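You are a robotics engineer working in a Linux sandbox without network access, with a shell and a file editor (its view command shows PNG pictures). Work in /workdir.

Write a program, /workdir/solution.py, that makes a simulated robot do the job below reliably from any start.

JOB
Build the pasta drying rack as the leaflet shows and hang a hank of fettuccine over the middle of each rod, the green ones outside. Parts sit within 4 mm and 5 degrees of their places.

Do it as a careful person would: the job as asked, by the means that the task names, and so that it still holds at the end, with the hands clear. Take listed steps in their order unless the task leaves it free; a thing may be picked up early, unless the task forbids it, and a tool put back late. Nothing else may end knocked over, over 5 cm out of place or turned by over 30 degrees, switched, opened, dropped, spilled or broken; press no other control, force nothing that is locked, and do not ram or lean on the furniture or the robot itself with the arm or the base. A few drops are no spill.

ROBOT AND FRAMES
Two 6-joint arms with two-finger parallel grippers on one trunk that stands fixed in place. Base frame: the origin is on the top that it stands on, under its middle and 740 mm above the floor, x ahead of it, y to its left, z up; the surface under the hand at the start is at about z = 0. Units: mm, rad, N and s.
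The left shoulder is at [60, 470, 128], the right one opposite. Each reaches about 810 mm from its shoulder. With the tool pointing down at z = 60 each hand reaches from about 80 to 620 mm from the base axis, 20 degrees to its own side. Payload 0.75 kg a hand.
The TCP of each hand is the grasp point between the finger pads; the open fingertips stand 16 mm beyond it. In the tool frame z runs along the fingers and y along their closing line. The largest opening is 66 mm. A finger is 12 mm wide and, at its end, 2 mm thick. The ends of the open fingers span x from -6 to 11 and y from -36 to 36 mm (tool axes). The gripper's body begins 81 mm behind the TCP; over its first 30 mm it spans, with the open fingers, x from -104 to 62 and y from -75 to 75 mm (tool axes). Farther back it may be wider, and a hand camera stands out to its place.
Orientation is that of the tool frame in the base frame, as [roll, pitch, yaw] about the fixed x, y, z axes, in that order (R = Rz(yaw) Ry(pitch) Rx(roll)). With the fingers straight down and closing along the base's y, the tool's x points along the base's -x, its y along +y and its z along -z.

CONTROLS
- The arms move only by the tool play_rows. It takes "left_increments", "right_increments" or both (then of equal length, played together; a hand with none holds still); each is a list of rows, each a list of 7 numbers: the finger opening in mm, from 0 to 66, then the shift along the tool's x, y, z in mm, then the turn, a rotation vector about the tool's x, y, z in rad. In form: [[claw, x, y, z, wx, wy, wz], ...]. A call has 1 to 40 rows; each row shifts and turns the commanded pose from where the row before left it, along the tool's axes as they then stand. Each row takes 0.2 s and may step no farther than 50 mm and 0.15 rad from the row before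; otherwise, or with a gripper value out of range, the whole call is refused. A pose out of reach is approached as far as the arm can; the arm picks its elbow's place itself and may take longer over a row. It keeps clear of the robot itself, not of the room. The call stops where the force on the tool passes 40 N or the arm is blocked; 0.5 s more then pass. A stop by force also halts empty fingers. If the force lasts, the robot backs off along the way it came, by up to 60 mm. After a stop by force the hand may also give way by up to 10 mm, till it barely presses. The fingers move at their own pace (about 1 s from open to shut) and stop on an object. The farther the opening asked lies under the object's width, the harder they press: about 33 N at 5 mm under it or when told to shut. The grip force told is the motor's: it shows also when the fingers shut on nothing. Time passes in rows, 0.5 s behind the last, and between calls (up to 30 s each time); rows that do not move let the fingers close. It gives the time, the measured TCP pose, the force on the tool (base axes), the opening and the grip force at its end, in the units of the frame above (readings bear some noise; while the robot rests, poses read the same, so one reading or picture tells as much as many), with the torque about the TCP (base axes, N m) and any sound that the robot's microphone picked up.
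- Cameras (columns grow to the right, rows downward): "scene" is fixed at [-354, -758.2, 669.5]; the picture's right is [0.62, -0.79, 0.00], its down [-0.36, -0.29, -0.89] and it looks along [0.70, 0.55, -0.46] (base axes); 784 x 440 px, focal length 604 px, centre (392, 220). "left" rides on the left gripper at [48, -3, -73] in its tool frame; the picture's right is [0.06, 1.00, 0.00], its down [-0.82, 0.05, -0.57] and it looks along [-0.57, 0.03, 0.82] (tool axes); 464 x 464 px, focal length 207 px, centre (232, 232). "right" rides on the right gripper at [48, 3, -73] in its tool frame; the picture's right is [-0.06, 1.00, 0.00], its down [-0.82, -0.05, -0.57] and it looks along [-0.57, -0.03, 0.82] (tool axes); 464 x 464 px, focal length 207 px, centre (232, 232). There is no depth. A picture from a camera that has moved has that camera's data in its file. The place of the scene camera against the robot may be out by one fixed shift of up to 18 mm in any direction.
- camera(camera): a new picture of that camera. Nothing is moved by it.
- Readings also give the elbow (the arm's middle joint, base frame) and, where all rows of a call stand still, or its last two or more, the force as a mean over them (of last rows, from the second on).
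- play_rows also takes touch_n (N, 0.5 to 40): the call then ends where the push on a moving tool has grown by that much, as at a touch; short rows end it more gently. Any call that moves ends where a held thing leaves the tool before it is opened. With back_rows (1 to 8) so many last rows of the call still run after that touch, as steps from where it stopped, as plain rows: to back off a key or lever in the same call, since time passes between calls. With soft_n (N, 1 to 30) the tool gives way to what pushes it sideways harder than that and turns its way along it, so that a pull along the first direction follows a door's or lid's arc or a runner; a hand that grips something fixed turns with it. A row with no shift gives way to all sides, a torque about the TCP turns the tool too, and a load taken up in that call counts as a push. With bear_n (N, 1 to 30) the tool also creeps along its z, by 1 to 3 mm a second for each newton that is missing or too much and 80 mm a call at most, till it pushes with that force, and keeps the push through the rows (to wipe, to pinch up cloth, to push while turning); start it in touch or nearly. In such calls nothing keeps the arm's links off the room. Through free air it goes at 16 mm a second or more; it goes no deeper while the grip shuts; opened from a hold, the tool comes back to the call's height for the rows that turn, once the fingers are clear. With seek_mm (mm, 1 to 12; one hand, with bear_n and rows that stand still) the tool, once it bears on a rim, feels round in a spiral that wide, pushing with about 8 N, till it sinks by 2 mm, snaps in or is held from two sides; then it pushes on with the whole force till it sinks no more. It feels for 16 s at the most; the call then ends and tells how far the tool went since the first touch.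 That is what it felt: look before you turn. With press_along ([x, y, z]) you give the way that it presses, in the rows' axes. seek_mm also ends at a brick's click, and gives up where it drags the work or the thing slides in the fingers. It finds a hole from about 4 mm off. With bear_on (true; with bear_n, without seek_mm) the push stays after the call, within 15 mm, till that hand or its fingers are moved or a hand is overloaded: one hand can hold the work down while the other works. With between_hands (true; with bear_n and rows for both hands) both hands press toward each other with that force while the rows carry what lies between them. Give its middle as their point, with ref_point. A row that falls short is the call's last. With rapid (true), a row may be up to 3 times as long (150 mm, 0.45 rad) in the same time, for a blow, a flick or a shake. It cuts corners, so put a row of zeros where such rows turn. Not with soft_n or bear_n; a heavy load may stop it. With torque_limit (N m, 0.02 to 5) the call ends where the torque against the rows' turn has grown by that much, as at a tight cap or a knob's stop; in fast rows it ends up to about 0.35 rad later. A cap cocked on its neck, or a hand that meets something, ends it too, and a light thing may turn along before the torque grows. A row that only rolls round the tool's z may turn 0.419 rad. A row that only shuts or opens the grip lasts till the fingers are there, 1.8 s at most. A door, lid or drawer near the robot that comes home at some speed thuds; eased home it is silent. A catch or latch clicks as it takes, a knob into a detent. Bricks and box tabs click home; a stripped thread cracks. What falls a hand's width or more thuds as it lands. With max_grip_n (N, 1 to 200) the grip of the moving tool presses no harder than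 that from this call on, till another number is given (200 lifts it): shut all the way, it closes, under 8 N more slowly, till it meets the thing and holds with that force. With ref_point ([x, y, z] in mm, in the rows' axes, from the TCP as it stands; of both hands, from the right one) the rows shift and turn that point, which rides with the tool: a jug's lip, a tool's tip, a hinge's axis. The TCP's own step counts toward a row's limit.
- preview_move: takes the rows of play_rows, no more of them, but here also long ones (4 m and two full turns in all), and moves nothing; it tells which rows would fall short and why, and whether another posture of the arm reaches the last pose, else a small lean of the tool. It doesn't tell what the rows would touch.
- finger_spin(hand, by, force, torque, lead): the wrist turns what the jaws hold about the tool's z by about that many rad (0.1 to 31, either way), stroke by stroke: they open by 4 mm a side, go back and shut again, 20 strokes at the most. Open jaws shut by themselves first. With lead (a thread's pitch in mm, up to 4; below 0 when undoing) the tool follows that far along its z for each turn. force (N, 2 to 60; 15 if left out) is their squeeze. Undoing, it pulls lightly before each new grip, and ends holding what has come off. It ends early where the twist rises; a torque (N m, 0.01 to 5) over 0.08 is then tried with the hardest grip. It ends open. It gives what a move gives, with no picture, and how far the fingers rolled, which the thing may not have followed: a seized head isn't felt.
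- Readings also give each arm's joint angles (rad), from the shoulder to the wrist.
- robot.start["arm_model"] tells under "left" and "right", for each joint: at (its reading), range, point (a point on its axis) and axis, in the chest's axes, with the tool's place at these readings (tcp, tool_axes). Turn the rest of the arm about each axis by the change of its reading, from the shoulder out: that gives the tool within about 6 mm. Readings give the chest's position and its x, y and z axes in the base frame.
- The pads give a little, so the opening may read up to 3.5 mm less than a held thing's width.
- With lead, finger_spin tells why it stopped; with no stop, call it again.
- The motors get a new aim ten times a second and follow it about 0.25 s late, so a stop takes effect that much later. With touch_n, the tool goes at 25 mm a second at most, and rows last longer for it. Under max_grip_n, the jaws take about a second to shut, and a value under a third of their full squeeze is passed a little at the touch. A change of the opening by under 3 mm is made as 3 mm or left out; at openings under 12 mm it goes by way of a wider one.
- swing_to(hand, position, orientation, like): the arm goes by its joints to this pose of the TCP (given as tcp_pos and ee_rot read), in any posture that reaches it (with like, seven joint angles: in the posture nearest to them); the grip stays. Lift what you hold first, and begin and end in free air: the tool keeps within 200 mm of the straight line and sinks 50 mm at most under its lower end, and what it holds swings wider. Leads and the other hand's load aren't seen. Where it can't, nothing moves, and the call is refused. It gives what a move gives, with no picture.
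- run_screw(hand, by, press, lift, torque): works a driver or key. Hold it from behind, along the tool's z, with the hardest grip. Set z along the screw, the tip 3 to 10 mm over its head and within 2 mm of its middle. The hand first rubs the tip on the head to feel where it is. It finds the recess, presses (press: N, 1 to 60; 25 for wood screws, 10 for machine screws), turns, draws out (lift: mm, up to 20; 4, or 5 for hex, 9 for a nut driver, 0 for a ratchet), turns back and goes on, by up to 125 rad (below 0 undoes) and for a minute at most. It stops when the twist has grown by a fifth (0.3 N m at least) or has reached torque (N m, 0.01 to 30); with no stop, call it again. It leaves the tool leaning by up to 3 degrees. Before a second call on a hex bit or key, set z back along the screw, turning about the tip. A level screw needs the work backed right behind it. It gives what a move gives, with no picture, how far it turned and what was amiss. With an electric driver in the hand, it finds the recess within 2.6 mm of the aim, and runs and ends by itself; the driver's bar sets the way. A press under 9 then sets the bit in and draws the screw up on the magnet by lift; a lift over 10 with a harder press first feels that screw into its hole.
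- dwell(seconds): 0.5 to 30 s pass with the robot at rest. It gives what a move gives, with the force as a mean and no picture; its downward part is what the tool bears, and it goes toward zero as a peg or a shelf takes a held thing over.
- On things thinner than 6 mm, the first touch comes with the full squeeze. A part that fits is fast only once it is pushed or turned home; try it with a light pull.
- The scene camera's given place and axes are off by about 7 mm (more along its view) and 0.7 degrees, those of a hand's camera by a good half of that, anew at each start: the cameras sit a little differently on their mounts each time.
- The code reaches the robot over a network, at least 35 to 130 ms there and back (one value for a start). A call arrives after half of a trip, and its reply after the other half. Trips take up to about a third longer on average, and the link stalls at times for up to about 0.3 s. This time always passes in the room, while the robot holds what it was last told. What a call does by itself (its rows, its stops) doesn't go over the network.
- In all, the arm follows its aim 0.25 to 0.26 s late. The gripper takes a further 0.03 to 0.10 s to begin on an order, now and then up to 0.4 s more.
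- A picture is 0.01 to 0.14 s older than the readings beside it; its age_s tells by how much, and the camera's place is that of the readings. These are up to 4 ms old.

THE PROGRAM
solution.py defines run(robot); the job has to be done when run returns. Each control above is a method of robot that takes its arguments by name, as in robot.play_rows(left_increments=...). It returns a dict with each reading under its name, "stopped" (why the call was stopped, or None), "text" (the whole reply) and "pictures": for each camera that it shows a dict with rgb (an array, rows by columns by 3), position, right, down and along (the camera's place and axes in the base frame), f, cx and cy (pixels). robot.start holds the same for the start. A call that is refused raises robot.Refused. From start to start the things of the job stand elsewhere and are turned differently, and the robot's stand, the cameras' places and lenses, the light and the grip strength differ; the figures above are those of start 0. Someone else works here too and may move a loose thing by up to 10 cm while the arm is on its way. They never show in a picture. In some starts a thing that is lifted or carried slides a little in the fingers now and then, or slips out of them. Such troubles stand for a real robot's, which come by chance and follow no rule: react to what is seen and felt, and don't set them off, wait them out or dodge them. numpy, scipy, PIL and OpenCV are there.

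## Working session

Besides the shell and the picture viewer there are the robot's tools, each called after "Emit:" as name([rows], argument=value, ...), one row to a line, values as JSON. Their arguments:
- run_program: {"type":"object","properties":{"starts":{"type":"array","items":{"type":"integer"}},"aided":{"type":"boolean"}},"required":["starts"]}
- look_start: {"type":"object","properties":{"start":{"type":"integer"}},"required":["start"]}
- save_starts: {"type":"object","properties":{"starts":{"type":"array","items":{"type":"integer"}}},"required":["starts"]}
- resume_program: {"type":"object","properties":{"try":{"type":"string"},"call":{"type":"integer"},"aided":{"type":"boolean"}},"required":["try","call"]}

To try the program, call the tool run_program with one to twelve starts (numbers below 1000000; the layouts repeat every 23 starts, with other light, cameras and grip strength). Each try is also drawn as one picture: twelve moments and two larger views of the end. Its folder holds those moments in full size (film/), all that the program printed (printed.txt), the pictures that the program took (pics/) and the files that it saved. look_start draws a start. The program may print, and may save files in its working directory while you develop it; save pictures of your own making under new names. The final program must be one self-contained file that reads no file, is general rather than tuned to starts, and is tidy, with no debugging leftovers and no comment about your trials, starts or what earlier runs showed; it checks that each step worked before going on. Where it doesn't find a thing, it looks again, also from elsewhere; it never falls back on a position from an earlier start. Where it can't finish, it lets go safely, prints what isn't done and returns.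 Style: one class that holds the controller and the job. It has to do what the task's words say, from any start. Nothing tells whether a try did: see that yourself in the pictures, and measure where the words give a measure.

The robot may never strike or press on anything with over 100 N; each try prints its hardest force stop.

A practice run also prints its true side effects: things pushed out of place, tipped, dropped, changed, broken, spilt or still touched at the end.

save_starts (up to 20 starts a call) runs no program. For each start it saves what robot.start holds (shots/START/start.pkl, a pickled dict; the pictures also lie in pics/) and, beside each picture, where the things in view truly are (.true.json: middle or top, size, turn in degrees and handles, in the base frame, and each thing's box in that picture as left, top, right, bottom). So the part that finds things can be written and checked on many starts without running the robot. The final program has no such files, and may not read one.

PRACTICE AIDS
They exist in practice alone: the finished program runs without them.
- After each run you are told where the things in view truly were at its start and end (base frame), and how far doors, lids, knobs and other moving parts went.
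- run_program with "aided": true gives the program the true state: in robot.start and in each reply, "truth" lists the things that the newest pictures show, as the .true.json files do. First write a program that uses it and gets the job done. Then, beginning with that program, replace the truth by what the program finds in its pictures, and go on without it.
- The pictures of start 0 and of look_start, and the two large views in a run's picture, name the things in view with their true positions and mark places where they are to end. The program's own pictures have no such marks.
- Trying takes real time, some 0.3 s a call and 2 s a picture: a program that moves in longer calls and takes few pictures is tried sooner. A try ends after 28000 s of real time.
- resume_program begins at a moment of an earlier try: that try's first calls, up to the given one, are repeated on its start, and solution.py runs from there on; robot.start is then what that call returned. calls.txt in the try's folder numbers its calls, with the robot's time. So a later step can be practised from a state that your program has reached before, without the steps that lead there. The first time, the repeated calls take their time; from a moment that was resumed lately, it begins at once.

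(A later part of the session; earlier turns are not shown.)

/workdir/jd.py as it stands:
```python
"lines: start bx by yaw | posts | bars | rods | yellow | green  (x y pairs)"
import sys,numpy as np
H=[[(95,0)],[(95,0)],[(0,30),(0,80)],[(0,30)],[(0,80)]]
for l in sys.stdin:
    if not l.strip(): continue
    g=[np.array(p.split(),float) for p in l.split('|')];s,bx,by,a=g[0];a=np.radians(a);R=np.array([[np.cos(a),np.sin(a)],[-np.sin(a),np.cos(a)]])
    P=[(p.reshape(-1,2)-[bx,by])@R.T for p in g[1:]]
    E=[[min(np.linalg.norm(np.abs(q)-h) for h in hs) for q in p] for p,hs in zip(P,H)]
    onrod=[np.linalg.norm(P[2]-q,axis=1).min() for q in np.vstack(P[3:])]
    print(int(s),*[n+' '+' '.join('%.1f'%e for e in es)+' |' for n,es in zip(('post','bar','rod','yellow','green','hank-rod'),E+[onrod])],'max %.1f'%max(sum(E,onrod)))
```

Emit:
run_program(starts=[500,501,502,503,504,505,506,507,508,509,510,511])

```text
start 500: the program ran to its end; ended at 708 s after 479 calls; force stops 0; side effects: none; picture: runs/051_start500/film.png
truly, at the start (base frame, mm): drying rack base middle [350.0, -48.0, 12.0], turned 125.0 degrees; rack post middle [417.0, 265.0, 101.0], turned -90.0 degrees; notched arm middle [323.0, -250.0, 17.0], turned -91.0 degrees; rack post middle [417.0, 170.0, 101.0], turned -90.0 degrees; notched arm middle [322.0, -310.0, 17.0], turned -91.0 degrees; drying rod middle [230.0, 245.0, 22.0], turned -90.0 degrees; spinach fettuccine hank middle [231.0, -397.0, 59.0], turned -91.0 degrees; drying rod middle [273.0, 245.0, 22.0], turned -90.0 degrees; egg fettuccine hank middle [291.0, -397.0, 59.0], turned -91.0 degrees; drying rod middle [316.0, 245.0, 22.0], turned -90.0 degrees; egg fettuccine hank middle [411.0, -398.0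, 59.0], turned -91.0 degrees; drying rod middle [359.0, 245.0, 22.0], turned -90.0 degrees; spinach fettuccine hank middle [351.0, -398.0, 59.0], turned -91.0 degrees; rod tray middle [325.0, 245.0, 11.0], turned -90.0 degrees; pasta tray middle [322.0, -338.0, 12.0], turned -91.0 degrees; leaflet middle [610.0, -391.0, 133.0], turned -91.0 degrees
truly, at the end (base frame, mm): drying rack base middle [350.0, -48.0, 12.0], turned 125.0 degrees; rack post middle [405.0, -125.0, 101.0], turned -55.0 degrees; notched arm middle [405.0, -125.0, 182.0], turned 125.0 degrees; rack post middle [296.0, 29.0, 101.0], turned -145.0 degrees; notched arm middle [296.0, 30.0, 182.0], turned 125.0 degrees; drying rod middle [284.0, -92.0, 189.0], turned -55.0 degrees; spinach fettuccine hank middle [285.0, -93.0, 143.0], turned 125.0 degrees; drying rod middle [416.0, -2.0, 189.0], turned -55.0 degrees; egg fettuccine hank middle [326.0, -66.0, 143.0], turned 125.0 degrees; drying rod middle [375.0, -31.0, 189.0], turned 125.0 degrees; egg fettuccine hank middle [376.0, -31.0, 143.0], turned -55.0 degrees; drying rod middle [326.0, -65.0, 189.0], turned 125.0 degrees; spinach fettuccine hank middle [415.0, 0.0, 143.0], turned -55.0 degrees; pasta tray middle [322.0, -338.0, 12.0], turned -91.0 degrees; rod tray middle [325.0, 245.0, 11.0], turned -90.0 degrees; leaflet middle [610.0, -391.0, 133.0], turned -91.0 degrees
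The rack is built and the pasta hangs on it.

start 501: the program ran to its end; ended at 688 s after 429 calls; force stops 0; side effects: none; picture: runs/051_start501/film.png
truly, at the start (base frame, mm): drying rack base middle [333.0, -105.0, 12.0], turned 138.0 degrees; rack post middle [417.0, 215.0, 101.0], turned -90.0 degrees; notched arm middle [323.0, -316.0, 17.0], turned -92.0 degrees; rack post middle [417.0, 120.0, 101.0], turned -90.0 degrees; notched arm middle [320.0, -376.0, 17.0], turned -92.0 degrees; drying rod middle [230.0, 195.0, 22.0], turned -90.0 degrees; spinach fettuccine hank middle [228.0, -460.0, 59.0], turned -92.0 degrees; drying rod middle [273.0, 195.0, 22.0], turned -90.0 degrees; egg fettuccine hank middle [287.0, -463.0, 59.0], turned -92.0 degrees; drying rod middle [316.0, 195.0, 22.0], turned -90.0 degrees; egg fettuccine hank middle [407.0, -467.0, 59.0], turned -92.0 degrees; drying rod middle [359.0, 195.0, 22.0], turned -90.0 degrees; spinach fettuccine hank middle [347.0, -465.0, 59.0], turned -92.0 degrees; pasta tray middle [319.0, -404.0, 12.0], turned -92.0 degrees; leaflet middle [618.0, -414.0, 133.0], turned -90.0 degrees; rod tray middle [325.0, 195.0, 11.0], turned -90.0 degrees
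truly, at the end (base frame, mm): drying rack base middle [333.0, -106.0, 12.0], turned 138.0 degrees; rack post middle [263.0, -42.0, 101.0], turned -133.0 degrees; notched arm middle [403.0, -170.0, 182.0], turned -42.0 degrees; rack post middle [403.0, -170.0, 101.0], turned 138.0 degrees; notched arm middle [263.0, -42.0, 182.0], turned 138.0 degrees; drying rod middle [313.0, -128.0, 189.0], turned 138.0 degrees; spinach fettuccine hank middle [278.0, -165.0, 143.0], turned 138.0 degrees; drying rod middle [387.0, -47.0, 189.0], turned -42.0 degrees; egg fettuccine hank middle [313.0, -128.0, 143.0], turned -42.0 degrees; drying rod middle [351.0, -83.0, 189.0], turned 138.0 degrees; egg fettuccine hank middle [352.0, -84.0, 143.0], turned 138.0 degrees; drying rod middle [277.0, -164.0, 189.0], turned -42.0 degrees; spinach fettuccine hank middle [388.0, -47.0, 143.0], turned -42.0 degrees; pasta tray middle [319.0, -404.0, 12.0], turned -92.0 degrees; rod tray middle [324.0, 195.0, 11.0], turned -90.0 degrees; leaflet middle [618.0, -414.0, 133.0], turned -90.0 degrees
The rack is built and the pasta hangs on it.

start 502: the program ran to its end; ended at 727 s after 448 calls; force stops 0; side effects: none; picture: runs/051_start502/film.png
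truly, at the start (base frame, mm): drying rack base middle [370.0, -98.0, 12.0], turned -98.0 degrees; rack post middle [417.0, 215.0, 101.0], turned -90.0 degrees; notched arm middle [325.0, -290.0, 17.0], turned -92.0 degrees; rack post middle [417.0, 120.0, 101.0], turned -90.0 degrees; notched arm middle [323.0, -350.0, 17.0], turned -92.0 degrees; drying rod middle [230.0, 195.0, 22.0], turned -90.0 degrees; spinach fettuccine hank middle [228.0, -434.0, 59.0], turned -92.0 degrees; drying rod middle [273.0, 195.0, 22.0], turned -90.0 degrees; egg fettuccine hank middle [289.0, -437.0, 59.0], turned -92.0 degrees; drying rod middle [316.0, 195.0, 22.0], turned -90.0 degrees; egg fettuccine hank middle [409.0, -442.0, 59.0], turned -92.0 degrees; drying rod middle [359.0, 195.0, 22.0], turned -90.0 degrees; spinach fettuccine hank middle [349.0, -439.0, 59.0], turned -92.0 degrees; rod tray middle [325.0, 195.0, 11.0], turned -90.0 degrees; pasta tray middle [321.0, -378.0, 12.0], turned -92.0 degrees; leaflet middle [615.0, -453.0, 133.0], turned -88.0 degrees
truly, at the end (base frame, mm): drying rack base middle [370.0, -98.0, 12.0], turned -98.0 degrees; rack post middle [384.0, -4.0, 101.0], turned -99.0 degrees; notched arm middle [384.0, -4.0, 182.0], turned -98.0 degrees; rack post middle [357.0, -192.0, 101.0], turned -98.0 degrees; notched arm middle [356.0, -192.0, 182.0], turned 82.0 degrees; drying rod middle [290.0, -87.0, 189.0], turned 82.0 degrees; spinach fettuccine hank middle [448.0, -110.0, 143.0], turned 82.0 degrees; drying rod middle [399.0, -101.0, 189.0], turned 82.0 degrees; egg fettuccine hank middle [399.0, -102.0, 143.0], turned -98.0 degrees; drying rod middle [340.0, -94.0, 189.0], turned -98.0 degrees; egg fettuccine hank middle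 [340.0, -94.0, 143.0], turned -98.0 degrees; drying rod middle [449.0, -109.0, 189.0], turned 82.0 degrees; spinach fettuccine hank middle [290.0, -88.0, 143.0], turned -98.0 degrees; pasta tray middle [322.0, -378.0, 12.0], turned -92.0 degrees; rod tray middle [324.0, 195.0, 11.0], turned -90.0 degrees; leaflet middle [615.0, -453.0, 133.0], turned -88.0 degrees
The rack is built and the pasta hangs on it.

start 503: the program ran to its end; ended at 643 s after 403 calls; force stops 0; side effects: none; picture: runs/051_start503/film.png
truly, at the start (base frame, mm): drying rack base middle [293.0, -132.0, 12.0], turned 17.0 degrees; rack post middle [417.0, 165.0, 101.0], turned -90.0 degrees; notched arm middle [339.0, -337.0, 17.0], turned -94.0 degrees; rack post middle [417.0, 70.0, 101.0], turned -90.0 degrees; notched arm middle [335.0, -397.0, 17.0], turned -94.0 degrees; drying rod middle [230.0, 145.0, 22.0], turned -90.0 degrees; spinach fettuccine hank middle [239.0, -478.0, 59.0], turned -94.0 degrees; drying rod middle [273.0, 145.0, 22.0], turned -90.0 degrees; egg fettuccine hank middle [298.0, -483.0, 59.0], turned -94.0 degrees; drying rod middle [316.0, 145.0, 22.0], turned -90.0 degrees; egg fettuccine hank middle [418.0, -491.0, 59.0], turned -94.0 degrees; drying rod middle [359.0, 145.0, 22.0], turned -90.0 degrees; spinach fettuccine hank middle [358.0, -487.0, 59.0], turned -94.0 degrees; pasta tray middle [333.0, -425.0, 12.0], turned -94.0 degrees; rod tray middle [325.0, 145.0, 11.0], turned -90.0 degrees; leaflet middle [613.0, -468.0, 133.0], turned -89.0 degrees
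truly, at the end (base frame, mm): drying rack base middle [294.0, -131.0, 12.0], turned 17.0 degrees; rack post middle [385.0, -103.0, 101.0], turned -73.0 degrees; notched arm middle [385.0, -103.0, 182.0], turned 17.0 degrees; rack post middle [203.0, -158.0, 101.0], turned -73.0 degrees; notched arm middle [203.0, -158.0, 182.0], turned 17.0 degrees; drying rod middle [302.0, -160.0, 189.0], turned -163.0 degrees; spinach fettuccine hank middle [317.0, -208.0, 143.0], turned 17.0 degrees; drying rod middle [285.0, -102.0, 189.0], turned -163.0 degrees; egg fettuccine hank middle [303.0, -160.0, 143.0], turned -163.0 degrees; drying rod middle [316.0, -208.0, 189.0], turned -163.0 degrees; egg fettuccine hank middle [286.0, -102.0, 143.0], turned 17.0 degrees; drying rod middle [270.0, -55.0, 189.0], turned 17.0 degrees; spinach fettuccine hank middle [271.0, -55.0, 143.0], turned 17.0 degrees; pasta tray middle [333.0, -425.0, 12.0], turned -94.0 degrees; leaflet middle [613.0, -468.0, 133.0], turned -89.0 degrees; rod tray middle [325.0, 145.0, 11.0], turned -90.0 degrees
The rack is built and the pasta hangs on it.

start 504: the program ran to its end; ended at 777 s after 476 calls; force stops 0; side effects: none; picture: runs/051_start504/film.png
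truly, at the start (base frame, mm): drying rack base middle [309.0, -86.0, 12.0], turned -1.0 degrees; rack post middle [420.0, 270.0, 101.0], turned -91.0 degrees; notched arm middle [334.0, -229.0, 17.0], turned -95.0 degrees; rack post middle [418.0, 175.0, 101.0], turned -91.0 degrees; notched arm middle [329.0, -289.0, 17.0], turned -95.0 degrees; drying rod middle [233.0, 253.0, 22.0], turned -91.0 degrees; spinach fettuccine hank middle [233.0, -370.0, 59.0], turned -95.0 degrees; drying rod middle [276.0, 253.0, 22.0], turned -91.0 degrees; egg fettuccine hank middle [292.0, -375.0, 59.0], turned -95.0 degrees; drying rod middle [319.0, 252.0, 22.0], turned -91.0 degrees; egg fettuccine hank middle [412.0, -384.0, 59.0], turned -95.0 degrees; drying rod middle [362.0, 251.0, 22.0], turned -91.0 degrees; spinach fettuccine hank middle [352.0, -379.0, 59.0], turned -95.0 degrees; pasta tray middle [327.0, -317.0, 12.0], turned -95.0 degrees; leaflet middle [610.0, -380.0, 133.0], turned -90.0 degrees; rod tray middle [328.0, 251.0, 11.0], turned -91.0 degrees
truly, at the end (base frame, mm): drying rack base middle [309.0, -87.0, 12.0], turned -1.0 degrees; rack post middle [404.0, -89.0, 101.0], turned -91.0 degrees; notched arm middle [214.0, -85.0, 182.0], turned 178.0 degrees; rack post middle [214.0, -85.0, 101.0], turned -92.0 degrees; notched arm middle [404.0, -89.0, 182.0], turned -1.0 degrees; drying rod middle [308.0, -117.0, 189.0], turned 179.0 degrees; spinach fettuccine hank middle [306.0, -167.0, 143.0], turned -1.0 degrees; drying rod middle [311.0, -57.0, 189.0], turned 179.0 degrees; egg fettuccine hank middle [309.0, -57.0, 143.0], turned 179.0 degrees; drying rod middle [311.0, -7.0, 189.0], turned 179.0 degrees; egg fettuccine hank middle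 [309.0, -117.0, 143.0], turned 179.0 degrees; drying rod middle [307.0, -167.0, 189.0], turned -1.0 degrees; spinach fettuccine hank middle [311.0, -7.0, 143.0], turned 179.0 degrees; pasta tray middle [327.0, -317.0, 12.0], turned -95.0 degrees; rod tray middle [328.0, 251.0, 11.0], turned -91.0 degrees; leaflet middle [610.0, -380.0, 133.0], turned -90.0 degrees
Trouble: the right arm was stopped: stopped in row 8 (right hand): the held thing left the tool; the commanded pose is now the measured one
The rack is built and the pasta hangs on it.

start 505: the program ran to its end; ended at 872 s after 551 calls; force stops 0; side effects: none; picture: runs/051_start505/film.png
truly, at the start (base frame, mm): drying rack base middle [249.0, -69.0, 12.0], turned -13.0 degrees; rack post middle [429.0, 271.0, 101.0], turned -88.0 degrees; notched arm middle [336.0, -261.0, 17.0], turned -95.0 degrees; rack post middle [433.0, 176.0, 101.0], turned -88.0 degrees; notched arm middle [331.0, -321.0, 17.0], turned -95.0 degrees; drying rod middle [243.0, 244.0, 22.0], turned -88.0 degrees; spinach fettuccine hank middle [233.0, -400.0, 59.0], turned -95.0 degrees; drying rod middle [286.0, 245.0, 22.0], turned -88.0 degrees; egg fettuccine hank middle [293.0, -405.0, 59.0], turned -95.0 degrees; drying rod middle [329.0, 247.0, 22.0], turned -88.0 degrees; egg fettuccine hank middle [412.0, -416.0, 59.0], turned -95.0 degrees; drying rod middle [372.0, 249.0, 22.0], turned -88.0 degrees; spinach fettuccine hank middle [353.0, -411.0, 59.0], turned -95.0 degrees; pasta tray middle [328.0, -348.0, 12.0], turned -95.0 degrees; rod tray middle [338.0, 248.0, 11.0], turned -88.0 degrees; leaflet middle [612.0, -373.0, 133.0], turned -91.0 degrees
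truly, at the end (base frame, mm): drying rack base middle [249.0, -70.0, 12.0], turned -13.0 degrees; rack post middle [342.0, -91.0, 101.0], turned -103.0 degrees; notched arm middle [157.0, -50.0, 182.0], turned -12.0 degrees; rack post middle [157.0, -49.0, 101.0], turned -102.0 degrees; notched arm middle [342.0, -91.0, 182.0], turned -13.0 degrees; drying rod middle [265.0, 8.0, 189.0], turned 167.0 degrees; spinach fettuccine hank middle [267.0, 7.0, 143.0], turned -13.0 degrees; drying rod middle [230.0, -148.0, 189.0], turned -13.0 degrees; egg fettuccine hank middle [255.0, -41.0, 143.0], turned 167.0 degrees; drying rod middle [256.0, -41.0, 189.0], turned 167.0 degrees; egg fettuccine hank middle [240.0, -100.0, 143.0], turned 167.0 degrees; drying rod middle [241.0, -100.0, 189.0], turned 167.0 degrees; spinach fettuccine hank middle [231.0, -148.0, 143.0], turned 167.0 degrees; pasta tray middle [328.0, -348.0, 12.0], turned -95.0 degrees; rod tray middle [337.0, 248.0, 11.0], turned -88.0 degrees; leaflet middle [612.0, -373.0, 133.0], turned -91.0 degrees
Trouble: the post is not seen as it was in the fingers
Trouble: the right arm was stopped: stopped in row 8 (right hand): the held thing left the tool; the commanded pose is now the measured one
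The rack is built and the pasta hangs on it.

start 506: the program ran to its end; ended at 747 s after 453 calls; force stops 0; side effects: none; picture: runs/051_start506/film.png
truly, at the start (base frame, mm): drying rack base middle [363.0, -72.0, 12.0], turned 164.0 degrees; rack post middle [425.0, 217.0, 101.0], turned -91.0 degrees; notched arm middle [333.0, -289.0, 17.0], turned -95.0 degrees; rack post middle [424.0, 122.0, 101.0], turned -91.0 degrees; notched arm middle [327.0, -349.0, 17.0], turned -95.0 degrees; drying rod middle [238.0, 199.0, 22.0], turned -91.0 degrees; spinach fettuccine hank middle [230.0, -428.0, 59.0], turned -95.0 degrees; drying rod middle [281.0, 198.0, 22.0], turned -91.0 degrees; egg fettuccine hank middle [289.0, -434.0, 59.0], turned -95.0 degrees; drying rod middle [324.0, 198.0, 22.0], turned -91.0 degrees; egg fettuccine hank middle [409.0, -445.0, 59.0], turned -95.0 degrees; drying rod middle [367.0, 197.0, 22.0], turned -91.0 degrees; spinach fettuccine hank middle [349.0, -439.0, 59.0], turned -95.0 degrees; pasta tray middle [325.0, -377.0, 12.0], turned -95.0 degrees; rod tray middle [333.0, 198.0, 11.0], turned -91.0 degrees; leaflet middle [616.0, -461.0, 133.0], turned -89.0 degrees
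truly, at the end (base frame, mm): drying rack base middle [364.0, -71.0, 12.0], turned 165.0 degrees; rack post middle [273.0, -46.0, 101.0], turned -106.0 degrees; notched arm middle [273.0, -46.0, 182.0], turned -16.0 degrees; rack post middle [456.0, -97.0, 101.0], turned 164.0 degrees; notched arm middle [456.0, -97.0, 182.0], turned -16.0 degrees; drying rod middle [387.0, 5.0, 189.0], turned -16.0 degrees; spinach fettuccine hank middle [386.0, 5.0, 143.0], turned -16.0 degrees; drying rod middle [341.0, -149.0, 189.0], turned -16.0 degrees; egg fettuccine hank middle [373.0, -42.0, 143.0], turned 164.0 degrees; drying rod middle [357.0, -101.0, 189.0], turned 165.0 degrees; egg fettuccine hank middle [356.0, -101.0, 143.0], turned -15.0 degrees; drying rod middle [372.0, -42.0, 189.0], turned 165.0 degrees; spinach fettuccine hank middle [343.0, -149.0, 143.0], turned 164.0 degrees; pasta tray middle [325.0, -377.0, 12.0], turned -95.0 degrees; rod tray middle [333.0, 198.0, 11.0], turned -91.0 degrees; leaflet middle [616.0, -461.0, 133.0], turned -89.0 degrees
Trouble: the left arm was stopped: out of reach
The rack is built and the pasta hangs on it.

start 507: the program ran to its end; ended at 648 s after 410 calls; force stops 0; side effects: none; picture: runs/051_start507/film.png
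truly, at the start (base frame, mm): drying rack base middle [291.0, -3.0, 12.0], turned 173.0 degrees; rack post middle [417.0, 265.0, 101.0], turned -90.0 degrees; notched arm middle [323.0, -228.0, 17.0], turned -88.0 degrees; rack post middle [417.0, 170.0, 101.0], turned -90.0 degrees; notched arm middle [325.0, -288.0, 17.0], turned -88.0 degrees; drying rod middle [212.0, 241.0, 20.0], turned -101.0 degrees; spinach fettuccine hank middle [238.0, -379.0, 59.0], turned -88.0 degrees; drying rod middle [273.0, 245.0, 22.0], turned -90.0 degrees; egg fettuccine hank middle [298.0, -377.0, 59.0], turned -88.0 degrees; drying rod middle [316.0, 245.0, 22.0], turned -90.0 degrees; egg fettuccine hank middle [418.0, -373.0, 59.0], turned -88.0 degrees; drying rod middle [359.0, 245.0, 22.0], turned -90.0 degrees; spinach fettuccine hank middle [358.0, -375.0, 59.0], turned -88.0 degrees; rod tray middle [325.0, 245.0, 11.0], turned -90.0 degrees; pasta tray middle [326.0, -316.0, 12.0], turned -88.0 degrees; leaflet middle [612.0, -410.0, 133.0], turned -92.0 degrees
truly, at the end (base frame, mm): drying rack base middle [291.0, -3.0, 12.0], turned 173.0 degrees; rack post middle [385.0, -15.0, 101.0], turned -98.0 degrees; notched arm middle [197.0, 10.0, 182.0], turned 173.0 degrees; rack post middle [197.0, 10.0, 101.0], turned 173.0 degrees; notched arm middle [385.0, -15.0, 182.0], turned -8.0 degrees; drying rod middle [295.0, 27.0, 189.0], turned -8.0 degrees; spinach fettuccine hank middle [282.0, -82.0, 143.0], turned -7.0 degrees; drying rod middle [301.0, 77.0, 189.0], turned -7.0 degrees; egg fettuccine hank middle [288.0, -33.0, 143.0], turned -7.0 degrees; drying rod middle [289.0, -33.0, 189.0], turned -7.0 degrees; egg fettuccine hank middle [295.0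, 27.0, 143.0], turned 172.0 degrees; drying rod middle [281.0, -82.0, 189.0], turned 173.0 degrees; spinach fettuccine hank middle [301.0, 77.0, 143.0], turned -8.0 degrees; pasta tray middle [326.0, -316.0, 12.0], turned -88.0 degrees; rod tray middle [325.0, 245.0, 11.0], turned -90.0 degrees; leaflet middle [612.0, -410.0, 133.0], turned -92.0 degrees
The rack is built and the pasta hangs on it.

start 508: the program ran to its end; ended at 765 s after 507 calls; force stops 0; side effects: none; picture: runs/051_start508/film.png
truly, at the start (base frame, mm): drying rack base middle [395.0, -65.0, 12.0], turned -86.0 degrees; rack post middle [417.0, 265.0, 101.0], turned -90.0 degrees; notched arm middle [325.0, -247.0, 17.0], turned -90.0 degrees; rack post middle [417.0, 170.0, 101.0], turned -90.0 degrees; notched arm middle [325.0, -307.0, 17.0], turned -90.0 degrees; drying rod middle [230.0, 245.0, 22.0], turned -90.0 degrees; spinach fettuccine hank middle [235.0, -395.0, 59.0], turned -90.0 degrees; drying rod middle [273.0, 245.0, 22.0], turned -90.0 degrees; egg fettuccine hank middle [295.0, -395.0, 59.0], turned -90.0 degrees; drying rod middle [316.0, 245.0, 22.0], turned -90.0 degrees; egg fettuccine hank middle [415.0, -395.0, 59.0], turned -90.0 degrees; drying rod middle [359.0, 245.0, 22.0], turned -90.0 degrees; spinach fettuccine hank middle [355.0, -395.0, 59.0], turned -90.0 degrees; pasta tray middle [325.0, -335.0, 12.0], turned -90.0 degrees; rod tray middle [325.0, 245.0, 11.0], turned -90.0 degrees; leaflet middle [610.0, -380.0, 133.0], turned -90.0 degrees
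truly, at the end (base frame, mm): drying rack base middle [395.0, -65.0, 12.0], turned -86.0 degrees; rack post middle [401.0, -159.0, 101.0], turned -86.0 degrees; notched arm middle [401.0, -160.0, 182.0], turned 94.0 degrees; rack post middle [389.0, 30.0, 101.0], turned -87.0 degrees; notched arm middle [389.0, 31.0, 182.0], turned 93.0 degrees; drying rod middle [365.0, -66.0, 189.0], turned 94.0 degrees; spinach fettuccine hank middle [315.0, -72.0, 143.0], turned 94.0 degrees; drying rod middle [425.0, -62.0, 189.0], turned 94.0 degrees; egg fettuccine hank middle [425.0, -63.0, 143.0], turned -86.0 degrees; drying rod middle [475.0, -61.0, 189.0], turned 94.0 degrees; egg fettuccine hank middle [365.0, -67.0, 143.0], turned -86.0 degrees; drying rod middle [315.0, -71.0, 189.0], turned 94.0 degrees; spinach fettuccine hank middle [475.0, -62.0, 143.0], turned -86.0 degrees; pasta tray middle [325.0, -335.0, 12.0], turned -90.0 degrees; rod tray middle [325.0, 245.0, 11.0], turned -90.0 degrees; leaflet middle [610.0, -380.0, 133.0], turned -90.0 degrees
The rack is built and the pasta hangs on it.

start 509: the program ran to its end; ended at 764 s after 438 calls; force stops 0; side effects: none; picture: runs/051_start509/film.png
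truly, at the start (base frame, mm): drying rack base middle [290.0, -84.0, 12.0], turned 155.0 degrees; rack post middle [417.0, 215.0, 101.0], turned -90.0 degrees; notched arm middle [326.0, -297.0, 17.0], turned -92.0 degrees; rack post middle [417.0, 120.0, 101.0], turned -90.0 degrees; notched arm middle [324.0, -357.0, 17.0], turned -92.0 degrees; drying rod middle [230.0, 195.0, 22.0], turned -90.0 degrees; spinach fettuccine hank middle [231.0, -442.0, 59.0], turned -93.0 degrees; drying rod middle [273.0, 195.0, 22.0], turned -90.0 degrees; egg fettuccine hank middle [291.0, -444.0, 59.0], turned -92.0 degrees; drying rod middle [316.0, 195.0, 22.0], turned -90.0 degrees; egg fettuccine hank middle [411.0, -448.0, 59.0], turned -92.0 degrees; drying rod middle [359.0, 195.0, 22.0], turned -90.0 degrees; spinach fettuccine hank middle [351.0, -446.0, 59.0], turned -92.0 degrees; pasta tray middle [323.0, -385.0, 12.0], turned -92.0 degrees; rod tray middle [325.0, 195.0, 11.0], turned -90.0 degrees; leaflet middle [610.0, -430.0, 133.0], turned -90.0 degrees
truly, at the end (base frame, mm): drying rack base middle [290.0, -84.0, 12.0], turned 155.0 degrees; rack post middle [204.0, -44.0, 101.0], turned -115.0 degrees; notched arm middle [376.0, -124.0, 182.0], turned -25.0 degrees; rack post middle [376.0, -124.0, 101.0], turned 155.0 degrees; notched arm middle [205.0, -44.0, 182.0], turned 155.0 degrees; drying rod middle [304.0, -56.0, 189.0], turned -25.0 degrees; spinach fettuccine hank middle [324.0, -12.0, 143.0], turned -25.0 degrees; drying rod middle [325.0, -12.0, 189.0], turned -25.0 degrees; egg fettuccine hank middle [303.0, -56.0, 143.0], turned 155.0 degrees; drying rod middle [278.0, -112.0, 189.0], turned 155.0 degrees; egg fettuccine hank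 middle [278.0, -112.0, 143.0], turned -25.0 degrees; drying rod middle [257.0, -156.0, 189.0], turned -25.0 degrees; spinach fettuccine hank middle [257.0, -156.0, 143.0], turned 155.0 degrees; pasta tray middle [323.0, -385.0, 12.0], turned -92.0 degrees; leaflet middle [610.0, -430.0, 133.0], turned -90.0 degrees; rod tray middle [325.0, 195.0, 11.0], turned -90.0 degrees
Trouble: the bar is not where it was
The rack is built and the pasta hangs on it.

start 510: the program ran to its end; ended at 820 s after 540 calls; force stops 0; side effects: none; picture: runs/051_start510/film.png
truly, at the start (base frame, mm): drying rack base middle [253.0, -48.0, 12.0], turned 75.0 degrees; rack post middle [417.0, 265.0, 101.0], turned -90.0 degrees; notched arm middle [325.0, -247.0, 17.0], turned -90.0 degrees; rack post middle [417.0, 170.0, 101.0], turned -90.0 degrees; notched arm middle [325.0, -307.0, 17.0], turned -90.0 degrees; drying rod middle [230.0, 245.0, 22.0], turned -90.0 degrees; spinach fettuccine hank middle [235.0, -395.0, 59.0], turned -90.0 degrees; drying rod middle [273.0, 245.0, 22.0], turned -90.0 degrees; egg fettuccine hank middle [295.0, -395.0, 59.0], turned -90.0 degrees; drying rod middle [316.0, 245.0, 22.0], turned -90.0 degrees; egg fettuccine hank middle [495.0, -415.0, 38.0], turned 90.0 degrees; drying rod middle [359.0, 245.0, 22.0], turned -90.0 degrees; spinach fettuccine hank middle [355.0, -395.0, 59.0], turned -90.0 degrees; pasta tray middle [325.0, -335.0, 12.0], turned -90.0 degrees; rod tray middle [325.0, 245.0, 11.0], turned -90.0 degrees; leaflet middle [611.0, -333.0, 133.0], turned -88.0 degrees
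truly, at the end (base frame, mm): drying rack base middle [254.0, -49.0, 12.0], turned 76.0 degrees; rack post middle [230.0, -140.0, 101.0], turned -104.0 degrees; notched arm middle [230.0, -140.0, 182.0], turned 75.0 degrees; rack post middle [277.0, 43.0, 101.0], turned -104.0 degrees; notched arm middle [277.0, 44.0, 182.0], turned 76.0 degrees; drying rod middle [176.0, -27.0, 189.0], turned 75.0 degrees; spinach fettuccine hank middle [331.0, -69.0, 143.0], turned 76.0 degrees; drying rod middle [283.0, -56.0, 189.0], turned 76.0 degrees; egg fettuccine hank middle [224.0, -43.0, 143.0], turned 76.0 degrees; drying rod middle [331.0, -70.0, 189.0], turned 76.0 degrees; egg fettuccine hank middle [282.0, -57.0, 143.0], turned 76.0 degrees; drying rod middle [224.0, -43.0, 189.0], turned 76.0 degrees; spinach fettuccine hank middle [176.0, -29.0, 143.0], turned -105.0 degrees; pasta tray middle [325.0, -335.0, 12.0], turned -90.0 degrees; rod tray middle [325.0, 245.0, 11.0], turned -90.0 degrees; leaflet middle [612.0, -333.0, 133.0], turned -88.0 degrees
The rack is built and the pasta hangs on it.

start 511: the program ran to its end; ended at 694 s after 458 calls; force stops 0; side effects: none; picture: runs/051_start511/film.png
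truly, at the start (base frame, mm): drying rack base middle [306.0, -7.0, 12.0], turned 10.0 degrees; rack post middle [417.0, 265.0, 101.0], turned -90.0 degrees; notched arm middle [323.0, -232.0, 17.0], turned -87.0 degrees; rack post middle [417.0, 170.0, 101.0], turned -90.0 degrees; notched arm middle [326.0, -292.0, 17.0], turned -87.0 degrees; drying rod middle [230.0, 245.0, 22.0], turned -90.0 degrees; spinach fettuccine hank middle [240.0, -384.0, 59.0], turned -87.0 degrees; drying rod middle [273.0, 245.0, 22.0], turned -90.0 degrees; egg fettuccine hank middle [300.0, -381.0, 59.0], turned -87.0 degrees; drying rod middle [316.0, 245.0, 22.0], turned -90.0 degrees; egg fettuccine hank middle [420.0, -375.0, 59.0], turned -87.0 degrees; drying rod middle [359.0, 245.0, 22.0], turned -90.0 degrees; spinach fettuccine hank middle [360.0, -378.0, 59.0], turned -87.0 degrees; rod tray middle [325.0, 245.0, 11.0], turned -90.0 degrees; pasta tray middle [327.0, -320.0, 12.0], turned -87.0 degrees; leaflet middle [610.0, -383.0, 133.0], turned -88.0 degrees
truly, at the end (base frame, mm): drying rack base middle [306.0, -7.0, 12.0], turned 10.0 degrees; rack post middle [400.0, 9.0, 101.0], turned -81.0 degrees; notched arm middle [213.0, -22.0, 182.0], turned -170.0 degrees; rack post middle [213.0, -22.0, 101.0], turned -80.0 degrees; notched arm middle [400.0, 9.0, 182.0], turned 10.0 degrees; drying rod middle [300.0, 23.0, 189.0], turned -170.0 degrees; spinach fettuccine hank middle [320.0, -85.0, 143.0], turned 9.0 degrees; drying rod middle [310.0, -37.0, 189.0], turned 10.0 degrees; egg fettuccine hank middle [300.0, 23.0, 143.0], turned 10.0 degrees; drying rod middle [292.0, 72.0, 189.0], turned 10.0 degrees; egg fettuccine hank middle [310.0, -37.0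, 143.0], turned 10.0 degrees; drying rod middle [319.0, -86.0, 189.0], turned -171.0 degrees; spinach fettuccine hank middle [293.0, 72.0, 143.0], turned 9.0 degrees; pasta tray middle [327.0, -320.0, 12.0], turned -87.0 degrees; rod tray middle [325.0, 245.0, 11.0], turned -90.0 degrees; leaflet middle [610.0, -383.0, 133.0], turned -88.0 degrees
The rack is built and the pasta hangs on it.
```

```bash
cd /workdir && python3 jd.py <<'EOF'
500 350 -48 125|405 -125 296 29|405 -125 296 30|284 -92 416 -2 375 -31 326 -65|326 -66 376 -31|285 -93 415 0
501 333 -106 138|263 -42 403 -170|403 -170 263 -42|313 -128 387 -47 351 -83 277 -164|313 -128 352 -84|278 -165 388 -47
502 370 -98 -98|384 -4 357 -192|384 -4 356 -192|290 -87 399 -101 340 -94 449 -109|399 -102 340 -94|448 -110 290 -88
503 294 -131 17|385 -103 203 -158|385 -103 203 -158|302 -160 285 -102 316 -208 270 -55|303 -160 286 -102|317 -208 271 -55
504 309 -87 -1|404 -89 214 -85|214 -85 404 -89|308 -117 311 -57 311 -7 307 -167|309 -57 309 -117|306 -167 311 -7
505 249 -70 -13|342 -91 157 -49|157 -50 342 -91|265 8 230 -148 256 -41 241 -100|255 -41 240 -100|267 7 231 -148
506 364 -71 165|273 -46 456 -97|273 -46 456 -97|387 5 341 -149 357 -101 372 -42|373 -42 356 -101|386 5 343 -149
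507 291 -3 173|385 -15 197 10|197 10 385 -15|295 27 301 77 289 -33 281 -82|288 -33 295 27|282 -82 301 77
508 395 -65 -86|401 -159 389 30|401 -160 389 31|365 -66 425 -62 475 -61 315 -71|425 -63 365 -67|315 -72 475 -62
509 290 -84 155|204 -44 376 -124|376 -124 205 -44|304 -56 325 -12 278 -112 257 -156|303 -56 278 -112|324 -12 257 -156
510 254 -49 76|230 -140 277 43|230 -140 277 44|176 -27 283 -56 331 -70 224 -43|224 -43 282 -57|331 -69 176 -29
511 306 -7 10|400 9 213 -22|213 -22 400 9|300 23 310 -37 292 72 319 -86|300 23 310 -37|320 -85 293 72
EOF
grep -l -i thud runs/051_*/calls.txt; grep -n -i -E "left the tool|thud" runs/051_start50[45]/calls.txt | cut -c1-260 | head; head -3 runs/051_start504/calls.txt | cut -c1-200
```

```text
500 post 1.0 1.0 | bar 1.0 0.5 | rod 1.9 0.5 0.5 0.6 | yellow 1.0 1.4 | green 1.0 2.2 | hank-rod 1.0 1.0 1.4 2.2 | max 2.2
501 post 0.7 0.7 | bar 0.7 0.7 | rod 0.3 0.7 2.2 2.9 | yellow 0.3 1.1 | green 1.5 1.5 | hank-rod 0.0 1.4 1.4 1.0 | max 2.9
502 post 0.8 0.2 | bar 0.8 0.8 | rod 0.8 1.4 0.3 0.3 | yellow 0.7 0.3 | green 1.5 1.4 | hank-rod 1.0 0.0 1.4 1.0 | max 1.5
503 post 0.3 0.8 | bar 0.3 0.8 | rod 0.8 0.4 1.5 0.8 | yellow 0.4 0.8 | green 0.6 0.6 | hank-rod 1.0 1.0 1.0 1.0 | max 1.5
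504 post 0.3 0.3 | bar 0.3 0.3 | rod 0.5 1.5 0.6 0.6 | yellow 0.5 0.5 | green 1.6 0.6 | hank-rod 2.0 1.0 1.0 0.0 | max 2.0
505 post 0.6 0.7 | bar 1.5 0.6 | rod 2.0 1.0 0.3 1.5 | yellow 0.8 2.4 | green 0.9 0.1 | hank-rod 1.0 1.0 2.2 1.0 | max 2.4
506 post 0.9 1.4 | bar 0.9 1.4 | rod 2.6 2.4 1.3 0.2 | yellow 1.2 1.0 | green 1.8 0.8 | hank-rod 1.0 1.0 1.0 2.0 | max 2.6
507 post 0.5 1.5 | bar 1.5 0.5 | rod 0.4 0.6 1.7 0.5 | yellow 0.7 0.4 | green 0.9 0.6 | hank-rod 1.0 0.0 1.0 0.0 | max 1.7
508 post 1.0 0.7 | bar 0.7 1.4 | rod 1.1 0.9 1.6 0.5 | yellow 0.1 0.1 | green 1.4 2.6 | hank-rod 1.0 1.0 1.0 1.0 | max 2.6
509 post 0.2 0.2 | bar 0.2 1.1 | rod 1.6 1.3 1.1 1.0 | yellow 0.9 1.1 | green 0.5 1.0 | hank-rod 1.0 0.0 1.0 0.0 | max 1.6
510 post 1.6 0.2 | bar 1.6 0.8 | rod 2.7 0.3 1.8 1.5 | yellow 1.5 1.3 | green 0.9 0.7 | hank-rod 0.0 1.4 1.0 2.0 | max 2.7
511 post 0.7 1.6 | bar 1.6 0.7 | rod 0.9 1.3 0.2 0.9 | yellow 0.9 1.3 | green 0.8 0.9 | hank-rod 0.0 0.0 1.4 1.0 | max 1.6
1 0.1 s camera
2 0.4 s camera
3 2.8 s play_rows
```

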